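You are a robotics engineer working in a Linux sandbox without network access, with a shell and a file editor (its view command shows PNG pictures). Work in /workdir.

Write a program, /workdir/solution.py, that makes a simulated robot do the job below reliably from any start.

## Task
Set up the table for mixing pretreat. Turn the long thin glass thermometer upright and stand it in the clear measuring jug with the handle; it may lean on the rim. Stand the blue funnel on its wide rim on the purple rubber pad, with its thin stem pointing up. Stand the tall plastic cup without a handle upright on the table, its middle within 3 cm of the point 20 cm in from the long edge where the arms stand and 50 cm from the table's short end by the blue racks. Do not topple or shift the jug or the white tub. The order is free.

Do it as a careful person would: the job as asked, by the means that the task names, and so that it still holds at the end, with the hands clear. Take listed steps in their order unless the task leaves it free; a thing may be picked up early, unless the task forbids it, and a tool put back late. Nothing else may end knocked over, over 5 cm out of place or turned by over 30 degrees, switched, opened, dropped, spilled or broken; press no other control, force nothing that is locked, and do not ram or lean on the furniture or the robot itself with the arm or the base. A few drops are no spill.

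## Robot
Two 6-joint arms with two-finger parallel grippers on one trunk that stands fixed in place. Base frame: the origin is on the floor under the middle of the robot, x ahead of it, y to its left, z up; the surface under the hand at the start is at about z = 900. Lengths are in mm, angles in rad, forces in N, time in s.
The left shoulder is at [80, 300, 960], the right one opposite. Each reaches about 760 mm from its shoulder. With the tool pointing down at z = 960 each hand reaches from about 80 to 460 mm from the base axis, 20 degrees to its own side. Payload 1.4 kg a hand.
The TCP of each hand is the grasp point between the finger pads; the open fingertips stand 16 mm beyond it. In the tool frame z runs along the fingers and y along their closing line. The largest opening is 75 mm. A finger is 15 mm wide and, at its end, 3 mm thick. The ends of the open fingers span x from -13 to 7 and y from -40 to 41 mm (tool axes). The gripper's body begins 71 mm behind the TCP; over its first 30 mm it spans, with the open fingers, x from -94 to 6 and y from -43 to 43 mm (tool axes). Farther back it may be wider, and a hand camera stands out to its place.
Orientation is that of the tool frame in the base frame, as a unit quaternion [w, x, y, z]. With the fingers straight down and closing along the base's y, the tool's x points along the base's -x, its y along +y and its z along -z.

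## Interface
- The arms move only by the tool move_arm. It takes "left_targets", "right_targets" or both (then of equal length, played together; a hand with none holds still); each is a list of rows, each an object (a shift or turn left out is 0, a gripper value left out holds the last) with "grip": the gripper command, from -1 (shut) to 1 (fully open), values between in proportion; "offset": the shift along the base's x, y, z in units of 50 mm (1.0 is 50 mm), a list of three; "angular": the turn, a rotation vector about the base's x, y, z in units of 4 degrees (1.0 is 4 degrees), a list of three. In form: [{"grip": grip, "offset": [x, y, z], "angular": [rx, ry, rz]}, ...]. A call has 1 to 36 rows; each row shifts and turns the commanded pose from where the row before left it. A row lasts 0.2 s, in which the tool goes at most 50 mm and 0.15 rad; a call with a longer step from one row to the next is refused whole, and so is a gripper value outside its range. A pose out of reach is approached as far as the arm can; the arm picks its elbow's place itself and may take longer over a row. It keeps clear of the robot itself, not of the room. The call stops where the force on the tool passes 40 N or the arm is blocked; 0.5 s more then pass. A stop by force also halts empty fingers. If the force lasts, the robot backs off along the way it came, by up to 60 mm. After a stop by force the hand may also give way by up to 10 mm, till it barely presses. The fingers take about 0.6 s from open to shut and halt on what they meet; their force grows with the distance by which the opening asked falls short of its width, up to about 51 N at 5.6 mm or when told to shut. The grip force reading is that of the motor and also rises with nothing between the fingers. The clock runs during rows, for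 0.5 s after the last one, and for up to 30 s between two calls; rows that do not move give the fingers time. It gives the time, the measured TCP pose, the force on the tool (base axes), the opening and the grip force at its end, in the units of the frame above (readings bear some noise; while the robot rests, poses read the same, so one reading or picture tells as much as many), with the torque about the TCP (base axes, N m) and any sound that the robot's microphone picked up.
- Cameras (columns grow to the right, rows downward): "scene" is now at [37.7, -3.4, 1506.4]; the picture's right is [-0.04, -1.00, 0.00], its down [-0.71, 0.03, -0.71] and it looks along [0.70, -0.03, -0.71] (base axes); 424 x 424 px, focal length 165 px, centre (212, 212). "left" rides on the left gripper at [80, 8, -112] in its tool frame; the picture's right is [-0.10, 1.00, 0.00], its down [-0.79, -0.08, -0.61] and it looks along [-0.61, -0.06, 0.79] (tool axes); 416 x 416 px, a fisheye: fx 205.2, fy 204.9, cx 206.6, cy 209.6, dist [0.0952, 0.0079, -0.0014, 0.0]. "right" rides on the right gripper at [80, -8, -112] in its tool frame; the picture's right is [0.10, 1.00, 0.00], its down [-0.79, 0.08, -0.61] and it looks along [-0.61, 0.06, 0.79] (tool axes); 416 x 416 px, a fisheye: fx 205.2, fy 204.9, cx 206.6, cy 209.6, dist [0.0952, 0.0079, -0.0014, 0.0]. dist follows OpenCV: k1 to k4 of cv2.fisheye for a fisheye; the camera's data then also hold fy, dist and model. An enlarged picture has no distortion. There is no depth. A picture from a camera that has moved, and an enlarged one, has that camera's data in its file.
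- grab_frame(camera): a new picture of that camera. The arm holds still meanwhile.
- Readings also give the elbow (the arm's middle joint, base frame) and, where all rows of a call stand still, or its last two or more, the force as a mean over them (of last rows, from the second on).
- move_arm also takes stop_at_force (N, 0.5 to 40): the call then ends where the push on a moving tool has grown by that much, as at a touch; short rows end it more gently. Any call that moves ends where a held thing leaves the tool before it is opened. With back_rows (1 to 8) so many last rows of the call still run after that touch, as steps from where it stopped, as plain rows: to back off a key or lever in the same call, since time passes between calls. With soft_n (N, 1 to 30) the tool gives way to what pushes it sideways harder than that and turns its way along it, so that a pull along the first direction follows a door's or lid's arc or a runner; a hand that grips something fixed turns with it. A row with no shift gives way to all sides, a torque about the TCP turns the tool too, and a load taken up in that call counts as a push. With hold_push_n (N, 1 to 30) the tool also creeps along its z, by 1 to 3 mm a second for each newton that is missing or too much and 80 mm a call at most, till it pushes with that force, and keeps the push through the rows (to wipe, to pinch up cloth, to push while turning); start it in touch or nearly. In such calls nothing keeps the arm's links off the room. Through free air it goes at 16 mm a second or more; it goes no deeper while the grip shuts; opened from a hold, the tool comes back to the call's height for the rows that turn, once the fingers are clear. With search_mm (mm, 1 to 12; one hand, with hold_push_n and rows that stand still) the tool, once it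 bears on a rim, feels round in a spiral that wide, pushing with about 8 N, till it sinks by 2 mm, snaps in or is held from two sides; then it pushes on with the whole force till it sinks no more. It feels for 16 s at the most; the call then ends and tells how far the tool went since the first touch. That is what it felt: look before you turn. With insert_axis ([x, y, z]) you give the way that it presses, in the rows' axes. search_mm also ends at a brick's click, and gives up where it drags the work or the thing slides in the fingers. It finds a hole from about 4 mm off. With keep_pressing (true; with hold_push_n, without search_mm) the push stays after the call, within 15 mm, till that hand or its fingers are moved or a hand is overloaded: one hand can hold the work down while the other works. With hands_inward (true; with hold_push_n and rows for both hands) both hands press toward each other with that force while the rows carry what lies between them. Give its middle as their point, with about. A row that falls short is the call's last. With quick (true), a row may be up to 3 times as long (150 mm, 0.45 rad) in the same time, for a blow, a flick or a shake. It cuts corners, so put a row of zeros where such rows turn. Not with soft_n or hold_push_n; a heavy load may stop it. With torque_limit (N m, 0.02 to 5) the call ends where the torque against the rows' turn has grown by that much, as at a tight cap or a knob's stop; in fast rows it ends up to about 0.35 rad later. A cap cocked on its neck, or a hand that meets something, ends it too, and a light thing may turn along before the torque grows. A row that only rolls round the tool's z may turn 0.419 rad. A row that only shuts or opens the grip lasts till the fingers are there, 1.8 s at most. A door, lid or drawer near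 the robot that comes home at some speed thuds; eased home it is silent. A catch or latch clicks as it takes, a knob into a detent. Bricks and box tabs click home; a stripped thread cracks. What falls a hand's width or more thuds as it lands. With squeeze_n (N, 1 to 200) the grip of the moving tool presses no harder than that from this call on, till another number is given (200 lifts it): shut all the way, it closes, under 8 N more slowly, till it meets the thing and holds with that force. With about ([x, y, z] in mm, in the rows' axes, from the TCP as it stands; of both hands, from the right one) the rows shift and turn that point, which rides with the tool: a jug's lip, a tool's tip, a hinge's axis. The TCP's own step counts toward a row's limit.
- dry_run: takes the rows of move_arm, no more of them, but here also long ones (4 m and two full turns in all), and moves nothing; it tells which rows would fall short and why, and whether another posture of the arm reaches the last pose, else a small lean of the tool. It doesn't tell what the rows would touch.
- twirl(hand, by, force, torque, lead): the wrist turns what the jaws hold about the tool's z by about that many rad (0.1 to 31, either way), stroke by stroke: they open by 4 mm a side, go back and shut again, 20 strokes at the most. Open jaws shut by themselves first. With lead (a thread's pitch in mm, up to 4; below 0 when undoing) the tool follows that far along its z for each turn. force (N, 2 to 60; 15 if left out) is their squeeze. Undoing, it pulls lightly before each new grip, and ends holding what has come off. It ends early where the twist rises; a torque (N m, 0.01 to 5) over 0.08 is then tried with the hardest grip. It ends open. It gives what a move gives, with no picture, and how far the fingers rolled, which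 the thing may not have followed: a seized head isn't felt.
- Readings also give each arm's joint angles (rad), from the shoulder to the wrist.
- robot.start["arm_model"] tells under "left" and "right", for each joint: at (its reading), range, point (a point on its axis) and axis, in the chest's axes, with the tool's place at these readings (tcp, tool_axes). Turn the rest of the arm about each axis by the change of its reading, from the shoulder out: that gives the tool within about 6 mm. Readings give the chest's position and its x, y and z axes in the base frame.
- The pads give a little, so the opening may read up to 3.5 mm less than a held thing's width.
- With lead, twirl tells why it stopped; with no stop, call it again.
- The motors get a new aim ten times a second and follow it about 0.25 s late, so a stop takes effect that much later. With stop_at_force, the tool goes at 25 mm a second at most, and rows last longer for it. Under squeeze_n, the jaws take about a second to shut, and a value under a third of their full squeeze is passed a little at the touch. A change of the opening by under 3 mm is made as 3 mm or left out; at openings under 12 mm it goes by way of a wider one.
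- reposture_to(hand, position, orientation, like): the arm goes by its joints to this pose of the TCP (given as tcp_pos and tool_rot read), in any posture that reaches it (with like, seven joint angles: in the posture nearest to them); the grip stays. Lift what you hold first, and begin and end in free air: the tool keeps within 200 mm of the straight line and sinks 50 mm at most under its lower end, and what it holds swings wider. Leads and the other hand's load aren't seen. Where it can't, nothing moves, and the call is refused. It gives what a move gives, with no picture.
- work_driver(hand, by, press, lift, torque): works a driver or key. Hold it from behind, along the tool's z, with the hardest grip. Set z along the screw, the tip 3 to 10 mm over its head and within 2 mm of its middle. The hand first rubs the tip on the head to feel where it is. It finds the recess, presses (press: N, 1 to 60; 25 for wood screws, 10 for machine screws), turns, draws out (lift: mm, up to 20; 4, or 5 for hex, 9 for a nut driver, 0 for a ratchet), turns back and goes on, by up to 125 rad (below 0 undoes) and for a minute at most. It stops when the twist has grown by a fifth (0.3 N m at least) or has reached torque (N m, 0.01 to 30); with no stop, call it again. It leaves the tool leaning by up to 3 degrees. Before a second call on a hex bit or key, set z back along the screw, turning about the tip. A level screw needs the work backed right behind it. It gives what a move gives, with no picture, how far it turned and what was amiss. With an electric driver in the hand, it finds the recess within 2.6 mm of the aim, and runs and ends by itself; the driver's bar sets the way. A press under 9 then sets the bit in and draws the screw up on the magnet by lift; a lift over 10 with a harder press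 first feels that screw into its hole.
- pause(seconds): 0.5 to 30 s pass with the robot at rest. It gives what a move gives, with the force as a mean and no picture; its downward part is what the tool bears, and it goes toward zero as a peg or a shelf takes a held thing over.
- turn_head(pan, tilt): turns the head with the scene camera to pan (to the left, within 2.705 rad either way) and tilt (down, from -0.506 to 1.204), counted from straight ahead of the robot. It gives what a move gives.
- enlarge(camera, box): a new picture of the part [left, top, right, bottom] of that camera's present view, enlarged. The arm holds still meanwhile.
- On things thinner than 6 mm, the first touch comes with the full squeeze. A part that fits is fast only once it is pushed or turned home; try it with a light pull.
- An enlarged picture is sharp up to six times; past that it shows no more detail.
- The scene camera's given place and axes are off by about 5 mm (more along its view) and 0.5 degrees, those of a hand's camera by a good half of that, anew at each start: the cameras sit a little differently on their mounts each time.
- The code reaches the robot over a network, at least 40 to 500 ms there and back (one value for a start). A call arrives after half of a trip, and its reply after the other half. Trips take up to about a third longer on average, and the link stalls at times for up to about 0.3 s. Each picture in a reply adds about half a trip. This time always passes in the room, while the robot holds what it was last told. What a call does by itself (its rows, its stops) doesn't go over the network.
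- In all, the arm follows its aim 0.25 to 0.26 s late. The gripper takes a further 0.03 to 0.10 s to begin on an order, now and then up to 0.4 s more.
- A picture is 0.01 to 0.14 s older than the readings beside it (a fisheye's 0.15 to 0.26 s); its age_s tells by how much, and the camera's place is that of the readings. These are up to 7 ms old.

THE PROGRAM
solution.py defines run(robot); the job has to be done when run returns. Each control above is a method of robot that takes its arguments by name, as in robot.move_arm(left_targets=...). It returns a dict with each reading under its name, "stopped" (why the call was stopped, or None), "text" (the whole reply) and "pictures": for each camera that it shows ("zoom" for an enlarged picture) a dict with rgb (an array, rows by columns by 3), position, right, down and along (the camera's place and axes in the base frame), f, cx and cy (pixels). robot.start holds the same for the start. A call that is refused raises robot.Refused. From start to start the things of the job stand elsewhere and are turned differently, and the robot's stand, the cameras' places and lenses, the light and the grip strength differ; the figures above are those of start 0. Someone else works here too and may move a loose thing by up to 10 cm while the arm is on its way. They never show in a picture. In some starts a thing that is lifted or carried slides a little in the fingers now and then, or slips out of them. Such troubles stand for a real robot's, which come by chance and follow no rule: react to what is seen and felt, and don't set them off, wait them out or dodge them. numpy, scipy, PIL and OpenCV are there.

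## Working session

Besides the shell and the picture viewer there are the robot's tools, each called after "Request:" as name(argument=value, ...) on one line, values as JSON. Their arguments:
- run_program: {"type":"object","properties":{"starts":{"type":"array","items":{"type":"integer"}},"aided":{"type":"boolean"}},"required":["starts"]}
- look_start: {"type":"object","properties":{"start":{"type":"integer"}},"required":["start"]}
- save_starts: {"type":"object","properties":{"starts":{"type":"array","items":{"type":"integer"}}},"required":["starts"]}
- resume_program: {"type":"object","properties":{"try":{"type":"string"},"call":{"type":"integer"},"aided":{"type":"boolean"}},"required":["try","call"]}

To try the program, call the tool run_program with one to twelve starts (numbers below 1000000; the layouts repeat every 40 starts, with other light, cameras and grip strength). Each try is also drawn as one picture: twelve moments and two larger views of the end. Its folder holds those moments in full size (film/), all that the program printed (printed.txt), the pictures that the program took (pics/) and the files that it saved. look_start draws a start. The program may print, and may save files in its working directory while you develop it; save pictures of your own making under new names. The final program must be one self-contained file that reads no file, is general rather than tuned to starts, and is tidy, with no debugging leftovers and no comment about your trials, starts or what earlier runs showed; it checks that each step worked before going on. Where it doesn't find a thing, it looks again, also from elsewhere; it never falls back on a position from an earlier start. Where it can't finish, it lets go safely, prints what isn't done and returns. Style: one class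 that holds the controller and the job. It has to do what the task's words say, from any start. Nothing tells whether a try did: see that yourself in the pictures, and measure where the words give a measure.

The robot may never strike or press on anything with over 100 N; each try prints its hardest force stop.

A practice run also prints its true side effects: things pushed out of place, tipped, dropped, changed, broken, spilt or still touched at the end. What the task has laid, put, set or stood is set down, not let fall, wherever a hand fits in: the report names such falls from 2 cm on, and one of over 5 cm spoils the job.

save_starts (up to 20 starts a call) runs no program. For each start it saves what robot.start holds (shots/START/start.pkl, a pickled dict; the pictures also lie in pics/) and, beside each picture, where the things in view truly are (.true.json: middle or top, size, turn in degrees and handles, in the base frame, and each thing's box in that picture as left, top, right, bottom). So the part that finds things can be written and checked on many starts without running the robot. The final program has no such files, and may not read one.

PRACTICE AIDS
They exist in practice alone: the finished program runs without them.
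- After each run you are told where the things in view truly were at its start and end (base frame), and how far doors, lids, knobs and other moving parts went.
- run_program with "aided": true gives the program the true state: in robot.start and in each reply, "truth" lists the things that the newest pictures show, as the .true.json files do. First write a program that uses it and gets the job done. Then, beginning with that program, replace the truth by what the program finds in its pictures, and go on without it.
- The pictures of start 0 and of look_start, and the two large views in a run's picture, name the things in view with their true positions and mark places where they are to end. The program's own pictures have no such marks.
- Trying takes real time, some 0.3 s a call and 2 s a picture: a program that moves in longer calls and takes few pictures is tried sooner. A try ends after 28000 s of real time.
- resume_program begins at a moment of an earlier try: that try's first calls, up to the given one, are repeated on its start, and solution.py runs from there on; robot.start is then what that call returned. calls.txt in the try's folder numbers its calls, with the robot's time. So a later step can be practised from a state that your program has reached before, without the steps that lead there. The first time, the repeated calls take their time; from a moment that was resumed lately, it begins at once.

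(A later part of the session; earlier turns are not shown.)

```bash
cd /workdir && cat src/d_kin.py src/e_plan.py
```

```text
    # ------------------------------------------------------------------ poses and kinematics

    @staticmethod
    def turn(axis, angle):
        """Poses (4 x 4) that turn about the x, y or z axis (0, 1 or 2)."""
        pose = np.tile(np.eye(4), (*np.shape(angle), 1, 1))
        i, j = (axis + 1) % 3, (axis + 2) % 3
        pose[..., i, i] = pose[..., j, j] = np.cos(angle)
        pose[..., j, i] = np.sin(angle)
        pose[..., i, j] = -pose[..., j, i]
        return pose

    @staticmethod
    def shift(offset):
        """Poses (4 x 4) that only shift."""
        pose = np.tile(np.eye(4), (*np.shape(offset)[:-1], 1, 1))
        pose[..., :3, 3] = offset
        return pose

    @staticmethod
    def apply(pose, points):
        return points @ np.swapaxes(pose[..., :3, :3], -1, -2) + pose[..., None, :3, 3]

    @staticmethod
    def mount(hand):
        """Where the arm's first axis meets the height of its shoulder."""
        return np.array([60.0, 300.0 * SIDE[hand], 960.0])

    @staticmethod
    def home(hand):
        return HOME * [SIDE[hand], 1, 1, 1, 1, 1]

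    def bearing(self, hand, points):
        offset = points - self.mount(hand)
        return np.arctan2(offset[..., 1], offset[..., 0])

    def links(self, hand, q):
        """The poses of elbow, forearm's end, wrist centre and tool for these joint angles."""
        shoulder = self.shift(self.mount(hand)) @ self.turn(2, q[..., 0]) @ self.shift([20, 0, 0])
        elbow = shoulder @ self.turn(1, q[..., 1]) @ self.shift([0, 0, 264])
        forearm = elbow @ self.turn(1, q[..., 2]) @ self.shift([-60, 0, 245])
        wrist = forearm @ self.turn(1, q[..., 3]) @ self.shift([0, 0, 74])
        return elbow, forearm, wrist, wrist @ self.turn(0, q[..., 4]) @ self.turn(2, q[..., 5]) @ self.shift(WRIST_TO_TCP)

    def tool_pose(self, hand, q):
        return self.links(hand, q)[-1]

    def joints_for(self, hand, pose):
        """Joint angles that give these tool poses; NaN where there are none."""
        wrist = pose[..., :3, 3] - pose[..., :3, :3] @ WRIST_TO_TCP
        base = self.bearing(hand, wrist)
        local = self.turn(2, -base) @ pose
        pitch = (np.arctan2(local[..., 0, 2], local[..., 2, 2]) + np.pi / 4) % (2 * np.pi) - np.pi / 4
        wrist = wrist - self.mount(hand)
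        out = np.hypot(wrist[..., 0], wrist[..., 1]) - 20 - 74 * np.sin(pitch)
        up = wrist[..., 2] - 74 * np.cos(pitch)
        forearm = np.hypot(60, 245)
        bend = np.arccos(np.clip((out ** 2 + up ** 2 - 264 ** 2 - forearm ** 2) / (2 * 264 * forearm), -1, 1))
        shoulder = np.arctan2(out, up) - np.arctan2(forearm * np.sin(bend), 264 + forearm * np.cos(bend))
        elbow = bend + np.arctan2(60, 245)
        q = np.stack([base, shoulder, elbow, pitch - shoulder - elbow, -np.arcsin(np.clip(local[..., 1, 2], -1, 1)),
                      np.arctan2(local[..., 1, 0], local[..., 1, 1])], -1)
        readings = q - self.play[hand]
        allowed = ((readings >= JOINT_LOW) & (readings <= JOINT_HIGH)).all(-1) & (bend > 0)
        return np.where(allowed[..., None], q, np.nan)

    def drawn_back(self, hand, pose, up, back):
        """The pose raised, and drawn back toward the arm's own axis."""
        return self.shift(up * UP - back * self.heading(self.bearing(hand, pose[..., :3, 3]))) @ pose

    # ------------------------------------------------------------------ keeping clear

    def obstacles(self, scene, *skip):
        """The things of a scene as upright cylinders (x, y, radius, top)."""
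        press = self.on_table(0, WORK_LENGTH + 9000)
        cylinders = [(0, 0, 70, 1600), (*press[:2], 9000, PRESS_TOP)]
        for name, place in scene.items():
            if name in skip:
                continue
            if name == 'pad':
                cylinders += [(*(place[0] + k * place[1])[:2], 54, place[0][2]) for k in (-42, 0, 42)]
            elif self.stands(name, place):
                cylinders.append((*scene['jug'][:2], 115, TABLE_Z + ROD_LENGTH + 5))
            elif name == 'rod':
                cylinders += [(*(place[0] + k * place[1])[:2], 14, TABLE_Z + 13) for k in np.linspace(8, 292, 11)]
            else:
                tiers = {'cup': [(50, 141)], 'tub': [(49, 110)], 'jug': [(112, 147)],
                         'funnel': [(78, 8), (50, 30), (30, 60), (12, 126)]}[name]
                cylinders += [(*place[:2], radius, place[2] + top) for radius, top in tiers]
        return np.array(cylinders, float)

    @staticmethod
    def body_balls(name):
        """A thing of the job as balls (x, y, z, radius) in its own frame."""
        if name == 'rod':
            return np.array([(x, 0, 0, 6) for x in np.linspace(5, ROD_LENGTH - 5, 15)])
        around = np.linspace(0, 2 * np.pi, 10, endpoint=False)
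        rings = {'cup': [(28, 8, 8), (20, 60, 22), (24, 118, 25)], 'funnel': [(68, 8, 8), (30, 20, 18)]}[name]
        return np.array([(r * np.cos(a), r * np.sin(a), z, size) for r, z, size in rings for a in around])

    @staticmethod
    def gaps(centres, radii, cylinders):
        """The least distance of each set of balls from the cylinders; below zero where they overlap."""
        beside = np.hypot(centres[..., :1] - cylinders[:, 0], centres[..., 1:2] - cylinders[:, 1]) - cylinders[:, 2]
        above = centres[..., 2:] - cylinders[:, 3]
        distance = np.hypot(np.maximum(beside, 0), np.maximum(above, 0)) + np.minimum(np.maximum(beside, above), 0)
        return (distance.min(-1) - radii).min(-1)

    def clearance(self, hand, q, cylinders, opening, load=None):
        """The least gap that arm, hand and load (balls in the tool frame) leave to the things and the table."""
        elbow, forearm, wrist, tool = self.links(hand, q)
        fingers = FINGER_BALLS + [0, opening / 2, 0, 0]
        balls = np.vstack([fingers, fingers * [1, -1, 1, 1], HAND_BALLS] + ([] if load is None else [load]))
        arm = [elbow + (forearm - elbow) * k for k in (0, 0.25, 0.5, 0.75, 1)] + [(forearm + wrist) / 2]
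        centres = np.concatenate([self.apply(tool, balls[:, :3]), np.stack(arm, -3)[..., :3, 3]], -2)
        radii = np.append(balls[:, 3], [ARM_RADIUS] * len(arm))
        over_table = centres[..., 2] - radii - TABLE_Z + 5
        over_table[..., [0, 1, len(fingers), len(fingers) + 1]] += 30
        over_table[..., 2 * len(fingers) + len(HAND_BALLS):len(balls)] += 15
        return np.minimum(self.gaps(centres, radii, cylinders), over_table.min(-1))

    def clearest(self, hand, paths, cylinders, opening, load=None):
        """The first of these paths (arrays of joint angles) that keeps well clear, else the best that is clear at all."""
        best, best_gap = None, -8.0
        for path in paths:
            if not np.isnan(path).any():
                gaps = self.clearance(hand, path, cylinders, opening, load)
                travel = np.append(0, np.linalg.norm(np.diff(self.tool_pose(hand, path)[:, :3, 3], axis=0), axis=1).cumsum())
                needed = np.minimum(np.minimum(gaps[0] + 0.1 * travel, gaps[-1] + 0.1 * (travel[-1] - travel)) - 4, 22)
                if (gaps >= needed).all():
                    return path
                if gaps.min() > 4 and (gaps - needed).min() > best_gap:
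                    best, best_gap = path, (gaps - needed).min()
        return best

    @staticmethod
    def through(stops, step):
        """Points at most about one step apart on the straight lines through the stops."""
        legs = [np.linspace(a, b, int(np.nan_to_num(np.abs((b - a) / step).max())) + 2)[1:] for a, b in zip(stops, stops[1:])]
        return np.vstack([stops[0], *legs])

    def free_path(self, hand, start, end, cylinders, opening, load=None):
        """Joint angles from start to end, by way of higher poses where the direct way isn't clear."""
        def escapes(q):
            pose = self.tool_pose(hand, q)
            ways = [self.joints_for(hand, self.drawn_back(hand, pose, up, back))
                    for up, back in ((50, 20), (100, 50), (30, 90), (170, 90), (100, 0))]
            return [[]] + [[way] for way in ways if not np.isnan(way[0])]

        def length(stops):
            return (np.abs(np.diff(stops, axis=0)) * [3, 3, 2, 1, 1, 0.5]).sum() + 0.2 * len(stops)

        high = [np.array([base, *shape, *wrist]) for base in (start[0], end[0], start[0] + 0.5, start[0] - 0.5)
                for shape in (HOME[1:4], (0.0, 1.25, 1.4), (0.3, 0.6, 1.2), (0.2, 0.9, 0.6))
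                for wrist in (start[4:], end[4:])]
        middles = [[]] + [[q] for q in high] + [[q, np.append(end[0], q[1:])] for q in high[:8]]
        options = sorted(([start, *a, *b, *c, end] for a in escapes(start) for b in middles for c in escapes(end)), key=length)
        return self.clearest(hand, (self.through(stops, 0.04) for stops in options), cylinders, opening, load)

    def level_path(self, hand, start, end, cylinders, load):
        """Joint angles between two poses that differ by a turn about the vertical: as low and short as is clear."""
        def stop(position, twist):
            return np.append(position, twist)

        def path(up, via):
            (a, twist_a), (b, twist_b) = ends
            level = max(a[2], b[2]) + up
            high = [self.drawn_back(hand, pose, level - pose[2, 3], 0.5 * (level - pose[2, 3]))[:3, 3] for pose in (start, end)]
            middle = [] if via is None else [stop(np.append(via[:2], level), (twist_a + twist_b) / 2)]
            track = self.through([stop(a, twist_a), stop(high[0], twist_a), *middle, stop(high[1], twist_b), stop(b, twist_b)],
                                 np.array([15, 15, 15, 0.06]))
            angles = self.bearing(hand, track[:, :3]) - self.bearing(hand, a) + track[:, 3]
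            return self.joints_for(hand, self.shift(track[:, :3]) @ self.turn(2, angles) @ self.shift(-a) @ start)

        a, b = start[:3, 3], end[:3, 3]
        turned = end[:3, :3] @ start[:3, :3].T
        twist = np.arctan2(turned[1, 0], turned[0, 0]) - self.bearing(hand, b) + self.bearing(hand, a)
        roll = self.joints_for(hand, start)[5] - self.joints_for(hand, end)[5]
        ends = (a, 0.0), (b, (twist - roll + np.pi) % (2 * np.pi) - np.pi + roll)
        vias = sorted(self.grid(70, 50), key=lambda p: np.linalg.norm((p - a)[:2]) + np.linalg.norm((p - b)[:2]))
        paths = (path(up, via) for up in (0, 25, 80, 125, 150) for via in [None, *vias[:50]])
        return self.clearest(hand, paths, cylinders, 10, load)

    def grid(self, margin, step):
        """Points on the free part of the table that one of the hands comes near."""
        points = self.on_table(*np.meshgrid(np.arange(margin, TABLE_DEPTH - margin, step),
                                            np.arange(margin, WORK_LENGTH - margin, step))).reshape(-1, 3)
        return points[np.min([np.linalg.norm(points - self.mount(hand), axis=1) for hand in SIDE], axis=0) < 700]

    # ------------------------------------------------------------------ grips

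    def facing(self, tilt):
        """The tool pointing along x and down by that many degrees, closing sideways, its camera underneath."""
        return self.turn(1, np.radians(90.0 + tilt))

    def cup_grips(self):
        """The cup is wider than the jaws open, so it is pinched by its wall, one finger inside the rim."""
        for side, tilt in itertools.product((1, -1), (12, 15, 18, 22, 26, 32, 40, 50, 60, 70)):
            slope = np.tan(np.radians(tilt))
            depth = min(17.0, 30 * slope)
            corner = [(depth / slope - min(depth * slope, 13)) / 2, 0, -depth]
            wall = self.shift([0, side * 47.3, 140]) @ self.turn(0, -side * np.radians(5))
            yield wall @ self.shift(corner) @ self.facing(tilt) @ self.shift([-6.5, 0, -16]), (17 - depth) ** 2 / 8 + abs(tilt - 45) / 60

    def funnel_grips(self):
        """The funnel is taken by its stem."""
        for tilt, short in itertools.product((0, 4, 8, 14, 22, 32, 45, 60, 75), (2, 9)):
            height = 106 + max(0, 10 - tilt)
            yield self.shift([0, 0, height]) @ self.facing(tilt) @ self.shift([0, 0, -short]), abs(tilt - 30) / 30 + short / 3

    def rod_grips(self):
        """The thermometer is taken from above, with the fingertips down on the table."""
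        for at, tilt, lean, flip in itertools.product((90, 150, 205, 230, 255), (50, 62, 75, 90, 103), (-8, 0, 8), (0, np.pi)):
            sine, cosine = np.sin(np.radians(tilt)), np.cos(np.radians(tilt))
            beyond = 16 - (ROD_RADIUS - 0.5 - 6.5 * abs(cosine)) / sine
            pose = (self.shift([at, 0, 0]) @ self.turn(0, np.radians(lean)) @ self.turn(2, flip)
                    @ self.facing(tilt) @ self.shift([0, 0, -beyond]))
            yield pose, ((tilt - 90) / 25) ** 2 + abs(lean) / 6 + abs(at - 190) / 100

    def frames_at(self, name, place):
        """The frames that a thing can be given at a place on the table; a turned thing can face any way."""
        if name == 'rod':
            return (self.shift(place[0]) @ self.turn(2, np.arctan2(place[1][1], place[1][0])))[None]
        return self.shift(place) @ self.turn(2, np.radians(np.arange(-120.0, 121.0, 5.0)))

    def frames_in_jug(self, jug):
        """The frames of the thermometer standing in the jug, leaning a little toward the nearest part of the rim."""
        toward, spin = (a.ravel() for a in np.meshgrid(np.arange(8) * np.pi / 4, np.arange(24) * np.pi / 12))
        return (self.shift(jug + 5 * UP) @ self.turn(2, toward) @ self.shift([ROD_OFF_MIDDLE, 0, 0])
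                @ self.turn(1, ROD_LEAN - np.pi / 2) @ self.turn(0, spin))

    def approach(self, name, hand, pose):
        """Where the open hand waits before it takes a thing at that pose, and where it goes after letting go."""
        if name == 'cup':
            return self.shift(28 * UP) @ pose @ self.shift([0, 0, -14])
        if name == 'funnel':
            return self.shift(6 * UP) @ pose @ self.shift([0, 0, -42])
        return self.drawn_back(hand, pose, 40, 10)

    def key_poses(self, name, hand, frames, grips, in_jug):
        """The tool at a thing, with the fingers withdrawn from it, and with the thing lifted."""
        at = frames @ grips
        if in_jug:
            inward = -ROD_OFF_MIDDLE * self.unit(frames[..., :3, 0] * [1, 1, 0])
            return at, at @ self.shift([0, 0, -85]), self.shift(inward + OVER_JUG * UP) @ at
        return at, self.approach(name, hand, at), self.drawn_back(hand, at, CARRY_LIFT, 12)

    def rate(self, name, hand, frames, grips, cylinders, in_jug=False):
        """For each grip, the cost of using it in the best of the frames (inf if in none), and that frame."""
        costs = np.full((len(grips), len(frames)), np.inf)
        g, f = np.nonzero(~np.isnan(self.joints_for(hand, frames @ grips[:, None])[..., 0]))
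        q = np.stack([self.joints_for(hand, pose) for pose in self.key_poses(name, hand, frames[f], grips[g], in_jug)])
        reached = ~np.isnan(q).any((0, 2))
        q, g, f = q[:, reached], g[reached], f[reached]
        gap = self.clearance(hand, q, cylinders, OPENING[name]).min(0)
        strain = (np.maximum(0.12 - np.minimum(q - JOINT_LOW, JOINT_HIGH - q), 0) / 0.08).max(0).sum(-1)
        cost = (np.maximum(30 - gap, 0) / 12) ** 2 + strain + np.maximum(0.8 - q[0, :, 2], 0) + q[0, :, 4] ** 2 + 0.1 * q[0, :, 5] ** 2
        costs[g, f] = np.where(gap > 6, cost, np.inf)
        return costs.min(1), frames[costs.argmin(1)]

    # ------------------------------------------------------------------ planning

    def room_for(self, name, place, scene, *skip):
        """How much room a thing has at a place on the table."""
        balls = self.body_balls(name)
        centres = self.apply(self.frames_at(name, place)[0], balls[:, :3])
        to_edge = np.inf if skip else self.edge_gap(centres).min()
        return min(self.gaps(centres, balls[:, 3], self.obstacles(scene, name, *skip)), to_edge)

    def destination(self, name, scene):
        """Where a thing is to end, or None while that place is taken."""
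        if name == 'rod':
            return (scene['jug'], UP) if 'jug' in scene else None
        if name == 'funnel':
            return scene['pad'][0] if 'pad' in scene and self.room_for(name, scene['pad'][0], scene, 'pad') > 0 else None
        spot = self.on_table(SPOT_IN, SPOT_ALONG)
        nearby = [spot] + list(spot + 12 * self.heading(np.arange(8) * np.pi / 4))
        return next((place for place in nearby if self.room_for(name, place, scene) > 10), None)

    def stopovers(self, name, scene):
        """Free places where a thing can be set down for a new grip or for the other hand, the handiest first."""
        if name == 'rod':
            ways = self.heading(np.arange(12) * np.pi / 6)
            places = [(p + ROD_RADIUS * UP - 200 * way, way) for p in self.grid(60, 60) for way in ways]
            worth = [np.linalg.norm(end + 220 * way - self.mount('right')) + 0.5 * np.linalg.norm(end + 220 * way - self.mount('left'))
                     - 80 * way @ self.heading(self.bearing('right', end + 220 * way)) for end, way in places]
        else:
            places = self.grid(85, 45)
            worth = [sum(abs(np.linalg.norm(p - self.mount(hand)) - 520) for hand in SIDE) + 0.3 * np.linalg.norm(p - scene[name])
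                     for p in places]
        return (places[k] for k in np.argsort(worth) if self.room_for(name, places[k], scene) > 35)

    @staticmethod
    def stands(name, place):
        """Whether this is the thermometer, and upright."""
        return name == 'rod' and place[1][2] > 0.5

    def site(self, name, place, scene):
        """The rating of every grip of either hand on a thing at that place."""
        in_jug = self.stands(name, place)
        frames = self.frames_in_jug(place[0]) if in_jug else self.frames_at(name, place)
        cylinders = self.obstacles(scene, name)
        return {hand: self.rate(name, hand, frames, self.grips[name], cylinders, in_jug) for hand in SIDE}

    def transfers(self, name, source, target, place):
        """The cheapest transfer of each hand between two rated sites."""
        options = []
        for hand in SIDE:
            costs = source[hand][0] + target[hand][0] + self.grip_costs[name] + self.mistrust[name, hand]
            k = costs.argmin()
            options.append({'cost': costs[k], 'name': name, 'hand': hand, 'number': k, 'grip': self.grips[name][k],
                            'from': source[hand][1][k], 'to': target[hand][1][k], 'place': place})
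        return sorted((t for t in options if np.isfinite(t['cost'])), key=lambda t: t['cost'])

    def load(self, name, grip):
        """A held thing as balls in the tool frame."""
        balls = self.body_balls(name)
        return np.c_[self.apply(np.linalg.inv(grip), balls[:, :3]), balls[:, 3]]

    def carry_path(self, transfer, scene):
        """Joint angles from the lifted thing to above its new place, or None."""
        name, hand, grip = transfer['name'], transfer['hand'], transfer['grip']
        in_jug = self.stands(name, transfer['place'])
        start = self.key_poses(name, hand, transfer['from'], grip, False)[2]
        end = self.key_poses(name, hand, transfer['to'], grip, in_jug)[2]
        if in_jug:
            return self.free_path(hand, *self.joints_for(hand, np.array([start, end])), self.obstacles(scene, name), 10,
                                  self.load(name, grip))
        return self.level_path(hand, start, end, self.obstacles(scene, name), self.load(name, grip))

    def toll(self, transfer, scene):
        """What the ways to, with and from the thing add to a transfer's cost; inf where one of them is blocked."""
        name, hand, grip = transfer['name'], transfer['hand'], transfer['grip']
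        in_jug = self.stands(name, transfer['place'])
        for frame, things, standing in ((transfer['from'], scene, False), (transfer['to'], {**scene, name: transfer['place']}, in_jug)):
            waiting = self.joints_for(hand, self.key_poses(name, hand, frame, grip, standing)[1])
            if self.free_path(hand, self.home(hand), waiting, self.obstacles(things), OPENING[name]) is None:
                return np.inf
        path = self.carry_path(transfer, scene)
        if path is None:
            return np.inf
        return 0.0 if in_jug else np.ptp(self.tool_pose(hand, path)[:, 2, 3]) / 40

    def route(self, name, scene):
        """The cost of bringing a thing to its destination, directly or by way of a stopover, and the first transfer."""
        place = self.destination(name, scene)
        if place is None:
            return np.inf, None
        source, target = self.site(name, scene[name], scene), self.site(name, place, scene)
        best = np.inf, None
        for direct in self.transfers(name, source, target, place):
            if direct['cost'] < best[0]:
                best = min(best, (direct['cost'] + self.toll(direct, scene), direct), key=lambda route: route[0])
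        if best[0] < STOPOVER_COST + 3 or not all(any(np.isfinite(s[h][0]).any() for h in SIDE) for s in (source, target)):
            return best
        routes = []
        for stop in itertools.islice(self.stopovers(name, scene), 60):
            middle = self.site(name, stop, scene)
            legs = zip(self.transfers(name, source, middle, stop), self.transfers(name, middle, target, place)[:1])
            routes += [(first['cost'] + second['cost'] + STOPOVER_COST, first, second) for first, second in legs]
            if len(routes) > 8:
                break
        for cost, first, second in sorted(routes, key=lambda route: route[0])[:4]:
            if cost < best[0]:
                cost += self.toll(first, scene)
            if cost < best[0]:
                best = min(best, (cost + self.toll(second, {**scene, name: first['place']}), first), key=lambda route: route[0])
        return best

    def best_order(self, names, scene, known):
        """The cost of the best order in which to place these things, each one left undone counting 100, and its first transfer."""
        if names not in known:
            options = [(100.0 * len(names), None)]
            for name in names:
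                cost, first = self.route(name, scene)
                if np.isfinite(cost):
                    rest = tuple(n for n in names if n != name)
                    after = self.best_order(rest, {**scene, name: self.destination(name, scene)}, known)[0]
                    options.append((cost + after + 0.5 * len(rest) * (name == 'rod'), first))
            known[names] = min(options, key=lambda option: option[0])
        return known[names]

    def next_transfer(self, names):
        """The transfer to make now; where the things block each other, one of them is first set aside."""
        options = [self.best_order(names, self.scene, {})]
        for name in names if len(names) > 1 else ():
            if min(cost for cost, _ in options) < 100:
                break
            source = self.site(name, self.scene[name], self.scene)
            places = list(itertools.islice(self.stopovers(name, self.scene), 120))
            asides = (t for place in places[::8] for t in self.transfers(name, source, self.site(name, place, self.scene), place)[:1])
            for first in itertools.islice((t for t in asides if np.isfinite(self.toll(t, self.scene))), 5):
                after = self.best_order(names, {**self.scene, name: first['place']}, {})[0]
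                options.append((first['cost'] + STOPOVER_COST + after, first))
                if after < 100:
                    break
        return min(options, key=lambda option: option[0])[1]
```

```bash
cd /workdir && cat src/f_move.py src/g_look.py
```

```text
    # ------------------------------------------------------------------ moving

    def read_pose(self, hand):
        w, x, y, z = self.reading[hand + '_tool_rot']
        pose = self.shift(self.reading[hand + '_tcp_pos'])
        pose[:3, :3] = Rotation.from_quat([x, y, z, w]).as_matrix()
        return pose

    def read_joints(self, hand):
        a, mirror = self.reading[hand + '_joint angles'], -SIDE[hand]
        return np.array([mirror * a[0], a[1], a[3], a[4], mirror * (a[5] - np.pi / 2), mirror * a[6]])

    def true_joints(self, hand):
        return self.read_joints(hand) + self.play[hand]

    def true_pose(self, hand):
        return self.tool_pose(hand, self.true_joints(hand))

    @staticmethod
    def steps(poses):
        """The shifts and the turns (rotation vectors) from each pose to the next."""
        turns = Rotation.from_matrix(poses[1:, :3, :3] @ np.swapaxes(poses[:-1, :3, :3], 1, 2))
        return np.diff(poses[:, :3, 3], axis=0), turns.as_rotvec()

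    def between(self, a, b, share):
        """The pose that lies this share of the way from a to b."""
        (offset,), (twist,) = self.steps(np.array([a, b]))
        pose = self.shift(a[:3, 3] + share * offset)
        pose[:3, :3] = Rotation.from_rotvec(share * twist).as_matrix() @ a[:3, :3]
        return pose

    def send(self, hand, rows, **options):
        self.reading = self.robot.move_arm(**{hand + '_targets': rows}, **options)
        if self.reading['stopped'] or 'out of reach' in self.reading['text']:
            self.aim[hand] = self.read_pose(hand)
            raise self.Trouble(f"the {hand} arm stopped: {self.reading['stopped'] or 'out of reach'}")

    def command(self, hand, poses, pace):
        """Leads the commanded pose through these poses, with a soft start and end, at that share of the top speed."""
        poses = np.array([self.aim[hand], *poses])
        offsets, twists = self.steps(poses)
        lengths = np.maximum(np.linalg.norm(offsets, axis=1) / 50, np.linalg.norm(twists, axis=1) / 0.15) + 1e-9
        marks = np.append(0, lengths.cumsum())
        count = int(1.35 * marks[-1] / pace) + 1
        times = np.linspace(0, 1, count + 1)
        at = np.interp(marks[-1] * (times - 0.33 * np.sin(2 * np.pi * times) / (2 * np.pi)), marks, np.arange(len(poses)))
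        legs = np.minimum(at.astype(int), len(poses) - 2)
        stops = np.array([self.between(poses[k], poses[k + 1], t - k) for k, t in zip(legs, at)])
        rows = [{'offset': (offset / 50).tolist(), 'angular': (np.degrees(twist) / 4).tolist()}
                for offset, twist in zip(*self.steps(stops))]
        self.aim[hand] = poses[-1]
        for first in range(0, count, 36):
            self.send(hand, rows[first:first + 36])

    def follow(self, hand, path, pace):
        """Moves along a path of true joint angles, leading the joints by a part of what friction holds them back."""
        if path is None:
            raise self.Trouble(f'no clear way for the {hand} arm')
        lead, aims = np.zeros(6), []
        for before, q in zip(path, path[1:]):
            lead = np.clip(lead + q - before, -0.6 * JOINT_FRICTION, 0.6 * JOINT_FRICTION)
            aims.append(np.clip(q - self.play[hand] + lead, JOINT_LOW - 0.02, JOINT_HIGH + 0.02))
        self.command(hand, self.tool_pose(hand, np.array(aims)), pace)

    def reachable(self, hand, pose):
        return not np.isnan(self.joints_for(hand, pose)[0])

    def slide(self, hand, pose, pace=0.25):
        """Moves the tool straight to a true pose nearby."""
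        if not self.reachable(hand, pose):
            raise self.Trouble(f'a pose is beyond the {hand} arm')
        start = self.true_pose(hand)
        path = self.joints_for(hand, np.array([self.between(start, pose, share) for share in np.linspace(0.1, 1, 10)]))
        self.follow(hand, np.vstack([self.true_joints(hand), path[~np.isnan(path[:, 0])]]), pace)

    def settle(self, hand, pose, tolerance=2.0, tries=4):
        """Moves to a true pose nearby, and nudges each joint that friction leaves short of it."""
        self.slide(hand, pose)
        wanted = self.joints_for(hand, pose)
        for _ in range(tries):
            if np.linalg.norm((self.true_pose(hand) - pose)[:3, 3]) < tolerance:
                break
            short = wanted - self.true_joints(hand)
            aim = np.nan_to_num(self.joints_for(hand, self.aim[hand]) - self.read_joints(hand))
            way = np.sign(short) * (np.abs(short) > 0.0012)
            lead = np.where(way != 0, short + way * np.maximum(aim * way, 0.6 * JOINT_FRICTION), aim)
            aims = np.clip(self.read_joints(hand) + lead, JOINT_LOW - 0.02, JOINT_HIGH + 0.02)
            self.command(hand, [self.tool_pose(hand, aims)], 0.25)

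    def travel(self, hand, q, opening, *skip):
        """Moves the empty hand to these joint angles, round whatever is in the way."""
        cylinders = self.obstacles(self.scene, *skip)
        self.follow(hand, self.free_path(hand, self.true_joints(hand), q, cylinders, opening), 0.9)

    def open_to(self, hand, opening):
        self.send(hand, [{'grip': 2 * opening / MAX_OPENING - 1}, {}], squeeze_n=200)

    def shut(self, hand, force):
        self.send(hand, [{'grip': -1}] + [{}] * 6, squeeze_n=force)

    def width(self, hand):
        return self.reading[hand + '_width']

    def fix_aim(self, hand):
        """Commands the pose that the hand is at outright, so that the commanded pose is known again."""
        pose = self.tool_pose(hand, self.read_joints(hand))
        x, y, z, w = Rotation.from_matrix(pose[:3, :3]).as_quat()
        self.reading = self.robot.reposture_to(hand=hand, position=pose[:3, 3].tolist(), orientation=[w, x, y, z])
        self.aim[hand] = pose

    def wake(self):
        """Raises both hands clear of the table, swings them out of the scene camera's view and aims the head."""
        for hand in SIDE:
            pose = self.read_pose(hand)
            if pose[2, 3] < 1000:
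                self.command(hand, [self.drawn_back(hand, pose, 1010 - pose[2, 3], 0)], 0.9)
            start = self.read_joints(hand)
            self.follow(hand, self.through([start, np.append(start[0], HOME[1:]), self.home(hand)], 0.04), 0.9)
            self.fix_aim(hand)
        self.reading = self.robot.turn_head(pan=0.0, tilt=0.81)
        self.lens = self.as_view(self.robot.grab_frame(camera='scene')['pictures']['scene'])

    # ------------------------------------------------------------------ looking

    def enlarged(self, middle, size):
        """A square of the scene camera's picture, enlarged."""
        width = self.lens['hidden'].shape[0]
        size = int(np.clip(size, 72, width))
        left, top = (int(np.clip(m - size / 2, 0, width - size)) for m in middle)
        return self.as_view(self.robot.enlarge(camera='scene', box=[left, top, left + size, top + size])['pictures']['zoom'])

    def close_up(self, points):
        """The scene camera's view of these points."""
        pixels = self.project(self.displaced(self.lens, self.head_error), points)
        return self.displaced(self.enlarged((pixels.min(0) + pixels.max(0)) / 2, np.ptp(pixels, axis=0).max() + 16), self.head_error)

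    def overview(self, rows):
        """The scene camera's view of the whole work area, put together from that many rows of enlargements."""
        focal, centre = self.lens['focal'][0], self.lens['centre']
        size, span = 0.87 * focal / rows ** 0.8, min(2.4 * focal, 2 * centre[0])
        columns = sorted(np.linspace(-1, 1, int(span / size + 1.15)) * (span - size) / 2, key=abs)
        return self.stitch([self.enlarged(centre + [u, v], size)
                            for v in np.linspace(-1, 1, rows) * (0.87 * focal - size) / 2 for u in columns])

    def hand_view(self, hand):
        """The hand camera's view, placed by the readings, with the gripper marked as hidden."""
        view = self.as_view(self.robot.grab_frame(camera=hand)['pictures'][hand])
        half = self.width(hand) / 2
        tip = [(7, 0, 16), (-6, 0, 16), (7, 3, 16), (7, 0, -8), (7, 6, -8), (-20, 0, -8), (-20, 6, -8)]
        root = tip[3:] + [(7, 2, -70), (7, 25, -45), (7, 25, -75), (-94, 2, -62), (-94, 25, -62)]
        parts = [(np.array(part) + [0, half, 0]) * [1, side, 1] for part in (tip, root) for side in (1, -1)]
        parts.append(np.array([(x, y, z) for x, z in ((8, -58), (-20, -160), (40, -160)) for y in np.linspace(-62, 62, 5)]))
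        return self.masked(view, *(self.apply(self.read_pose(hand), part) for part in parts))

    def as_read(self, hand, play):
        """What takes true points to where the readings would put them, if the joints have that play."""
        q = self.read_joints(hand)
        return self.tool_pose(hand, q) @ np.linalg.inv(self.tool_pose(hand, q + play))

    def moved(self, pose, points, tangents):
        return self.apply(pose, points), tangents @ np.swapaxes(pose[..., :3, :3], -1, -2)

    def best_fit(self, view, outlines, starts, model, spread, prior):
        """Fits a model from those few of many starts whose outlines the picture supports best."""
        def oddness(x):
            return 0.004 * np.sum(((x - prior) / spread) ** 2, -1)

        merits, fits = self.support(view, *outlines, 1.8) - oddness(starts), []
        for _ in range(3):
            start = starts[merits.argmax()]
            merits[np.abs((starts - start) / spread).max(1) < 0.6] = -1
            fits.append(self.fit_edges(model, start, spread, (4, 3, 2, 1.5, 1.2, 1.2), prior))
        return max(fits, key=lambda fit: fit[1][0] + 0.1 * sum(fit[1][1:]) - oddness(fit[0]))

    @staticmethod
    def wrist_guesses(prior, doubt, counts):
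        """Parameter sets that spread the three wrist joints' play round that of the prior."""
        grid = itertools.product(*(np.linspace(-1, 1, count) * np.radians(8 * doubt) for count in counts))
        return prior + np.pad(list(grid), ((0, 0), (3, len(prior) - 6)))

    def sight_upright(self, hand, name, doubt):
        """From the hand camera's view of the cup or funnel: the play of the joints and the thing's foot, or None."""
        view, foot = self.hand_view(hand), self.scene[name]
        edges = [self.moved(np.eye(4), *edge) for edge in self.table_edges(self.corner, self.inward)[1:]]

        def outline(x):
            eye = self.apply(np.linalg.inv(self.as_read(hand, x[:6])), view['eye'][None])[0]
            return self.outline(name, foot + np.append(x[6:], 0), eye, 3)

        def model(x, held):
            back, (points, tangents) = self.as_read(hand, x[:6]), outline(held)
            parts = [(points + np.append(x[6:] - held[6:], 0), tangents), *((p[::2], t[::2]) for p, t in edges)]
            return [(view, *self.moved(back, *part)) for part in parts]

        prior = np.append(self.play[hand], [0, 0])
        starts = self.wrist_guesses(prior, doubt, (17, 17, 7))
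        x, merits = self.best_fit(view, self.moved(self.as_read(hand, starts[:, :6]), *outline(prior)), starts, model,
                                  doubt * np.append(JOINT_PLAY, [5, 5]) + [0, 0, 0, 0, 0, 0, 1.5, 1.5], prior)
        return (x[:6], foot + np.append(x[6:], 0)) if merits[0] > SIGHT_MERIT[name] else None

    def sight_rod(self, hand, doubt):
        """From the hand camera's view of bulb, collar and shaft: the play of the joints and the thermometer's place, or None."""
        view, (end, way) = self.hand_view(hand), self.scene['rod']
        prior, spread = np.append(self.play[hand], [0, 0, ROD_RADIUS]), np.append(doubt * JOINT_PLAY, [4, 4, 2])
        axis, tangents = (np.vstack([part, part]) for part in self.segment(end + 25 * way, end + 270 * way, 5))
        across = np.outer(np.repeat([1, -1], len(axis) // 2), self.unit(np.cross(way, view['eye'] - end)))

        def placed(x):
            return self.as_read(hand, x[..., :6]) @ self.shift(x[..., 6:8] @ np.eye(2, 3))

        def shaft(x):
            return self.moved(placed(x), axis + x[..., 8, None, None] * across, tangents)

        change, seen = self.fit_marks(view, lambda x: self.apply(placed(prior + x), end + np.outer([BULB_AT, COLLAR_AT], way)), spread, 30)
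        prior += change
        starts = self.wrist_guesses(prior, doubt * (0.6 if seen else 1), (5, 31, 13))
        x, (merit,) = self.best_fit(view, shaft(starts), starts, lambda x, _: [(view, *shaft(x))], spread, prior)
        if merit < SIGHT_MERIT['rod']:
            x = prior
        return (x[:6], (end + np.append(x[6:8], 0), way)) if seen or merit > SIGHT_MERIT['rod'] else None

    def sight_held(self, hand, name, grip):
        """The grip in which the hand camera sees the cup or funnel, or None if it doesn't see it in the hand."""
        view, tool = self.hand_view(hand), self.read_pose(hand)

        def frame(x):
            swing = self.shift(x[..., :3]) @ self.turn(1, x[..., 3]) @ self.turn(0, x[..., 4])
            return tool @ np.linalg.inv(grip) @ self.shift(grip[:3, 3]) @ swing @ self.shift(-grip[:3, 3])

        def outline(x):
            return self.outline(name, np.zeros(3), self.apply(np.linalg.inv(frame(x)), view['eye'][None])[0], 3)

        def model(x, held):
            return [(view, *self.moved(frame(x), *outline(held)))]

        fits = []
        for swing in (0.03, 0.3):
            starts = np.array(list(itertools.product((-8, -4, 0, 4, 8), (-3, 0, 3), np.arange(-24, 7, 3), swing * np.linspace(-2.5, 2.5, 11),
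                                                     (-0.06, 0, 0.06))), float)
            fits.append(self.best_fit(view, self.moved(frame(starts), *outline(np.zeros(5))), starts, model,
                                      np.array([5, 3, 8, swing, 0.05]), np.zeros(5)))
            if fits[0][1][0] > 0.7:
                break
        x, merits = fits[-1] if fits[-1][1][0] > fits[0][1][0] + 0.15 else fits[0]
        seen = np.linalg.inv(frame(x)) @ tool
        tip = self.apply(seen, np.array([[6.5, 0, 16.0]]))[0]
        return seen if merits[0] > SIGHT_MERIT[name] and tip[2] < PROFILE[name][-1][1] + 4 else None

    def without_arm(self, view, hand):
        """The scene camera's view with a hand and its forearm marked as hidden."""
        corners = np.array(list(itertools.product((-0.85, 0.85), repeat=3)))
        elbow, forearm, _, tool = self.links(hand, self.true_joints(hand))
        balls = [centre + radius * corners for centre, radius in zip(self.apply(tool, HAND_BALLS[:, :3]), HAND_BALLS[:, 3])]
        return self.masked(view, np.vstack([link[:3, 3] + ARM_RADIUS * corners for link in (elbow, forearm)]), *balls)

    def sight_jug(self, hand):
        """Makes sure with the scene camera where the jug stands."""
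        ring = self.scene['jug'] + 150 * self.heading(np.arange(8) * np.pi / 4)
        view = self.without_arm(self.close_up(np.vstack([ring, ring + 145 * UP])), hand)
        foot = self.fit_upright(view, 'jug', self.scene['jug'])[0]
        if self.rank_places(view, 'jug', foot[None])[0] < 0.45:
            foot = self.find_vessel(view, 'jug', [], self.scene['jug'])
        if foot is None:
            raise self.Trouble('the jug is not where it was')
        self.scene['jug'] = foot

    def sight_held_rod(self, hand, grip, in_jug):
        """The grip in which the scene camera sees the held thermometer, and how many of its two marks show."""
        tool = self.true_pose(hand)

        def frame(x):
            swing = self.shift(x[:3]) @ self.turn(1, x[3]) @ self.turn(2, x[4])
            return tool @ np.linalg.inv(grip) @ self.shift([grip[0, 3], 0, 0]) @ swing @ self.shift([-grip[0, 3], 0, 0])

        def marks(x):
            return self.apply(frame(x), np.outer([BULB_AT, COLLAR_AT], [1, 0, 0]))

        view = self.close_up(np.vstack([marks(np.zeros(5)) + margin for margin in np.vstack([np.eye(3), -np.eye(3)]) * 45]))
        if in_jug:
            x, seen = self.fit_marks(view, marks, np.array([3, 3, 3, 0.02, 0.02]), 14, 'pale red')
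        else:
            x, seen = self.fit_marks(view, marks, np.array([7, 5, 5, 0.1, 0.1]), 55)
        return np.linalg.inv(frame(x)) @ tool, len(seen)

    def take_stock(self, view):
        """The things that show in a view."""
        found = {'pad': self.find_pad(view), 'rod': self.find_lying_rod(view)}
        found['funnel'] = self.find_funnel(view, found['pad'] or self.scene.get('pad'))
        feet = []
        for name in ('funnel', 'cup', 'jug', 'tub'):
            if name != 'funnel':
                found[name] = self.find_vessel(view, name, feet)
            if found[name] is not None:
                feet.append(found[name])
                view = self.without(view, name, found[name])
        return {name: place for name, place in found.items() if place is not None}

    def survey(self):
        """Looks at the whole table, and more closely for what doesn't show at first."""
        found = {}
        for rows in (1, 2):
            view = self.overview(rows)
            if self.corner is None and not self.find_table(view):
                continue
            found = {**self.take_stock(self.displaced(view, self.head_error)), **found}
            found = {**{name: self.scene[name] for name in ('pad', 'jug', 'tub') if name in self.scene}, **found}
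            if 'rod' not in found and 'jug' in found:
                ring = found['jug'] + 120 * self.heading(np.arange(8) * np.pi / 4)
                rod = self.find_standing_rod(self.close_up(np.vstack([ring, ring + ROD_LENGTH * UP])), found['jug'])
                found.update({'rod': rod} if rod else {})
            if len(found) == 6:
                break
        self.scene = found

    def is_done(self, name):
        place = self.scene.get(name)
        if place is None:
            return False
        if name == 'cup':
            return np.linalg.norm(place - self.on_table(SPOT_IN, SPOT_ALONG)) < 21
        if name == 'funnel':
            return 'pad' in self.scene and self.pad_gap(self.scene['pad'], place) < -24
        return self.stands(name, place)
```

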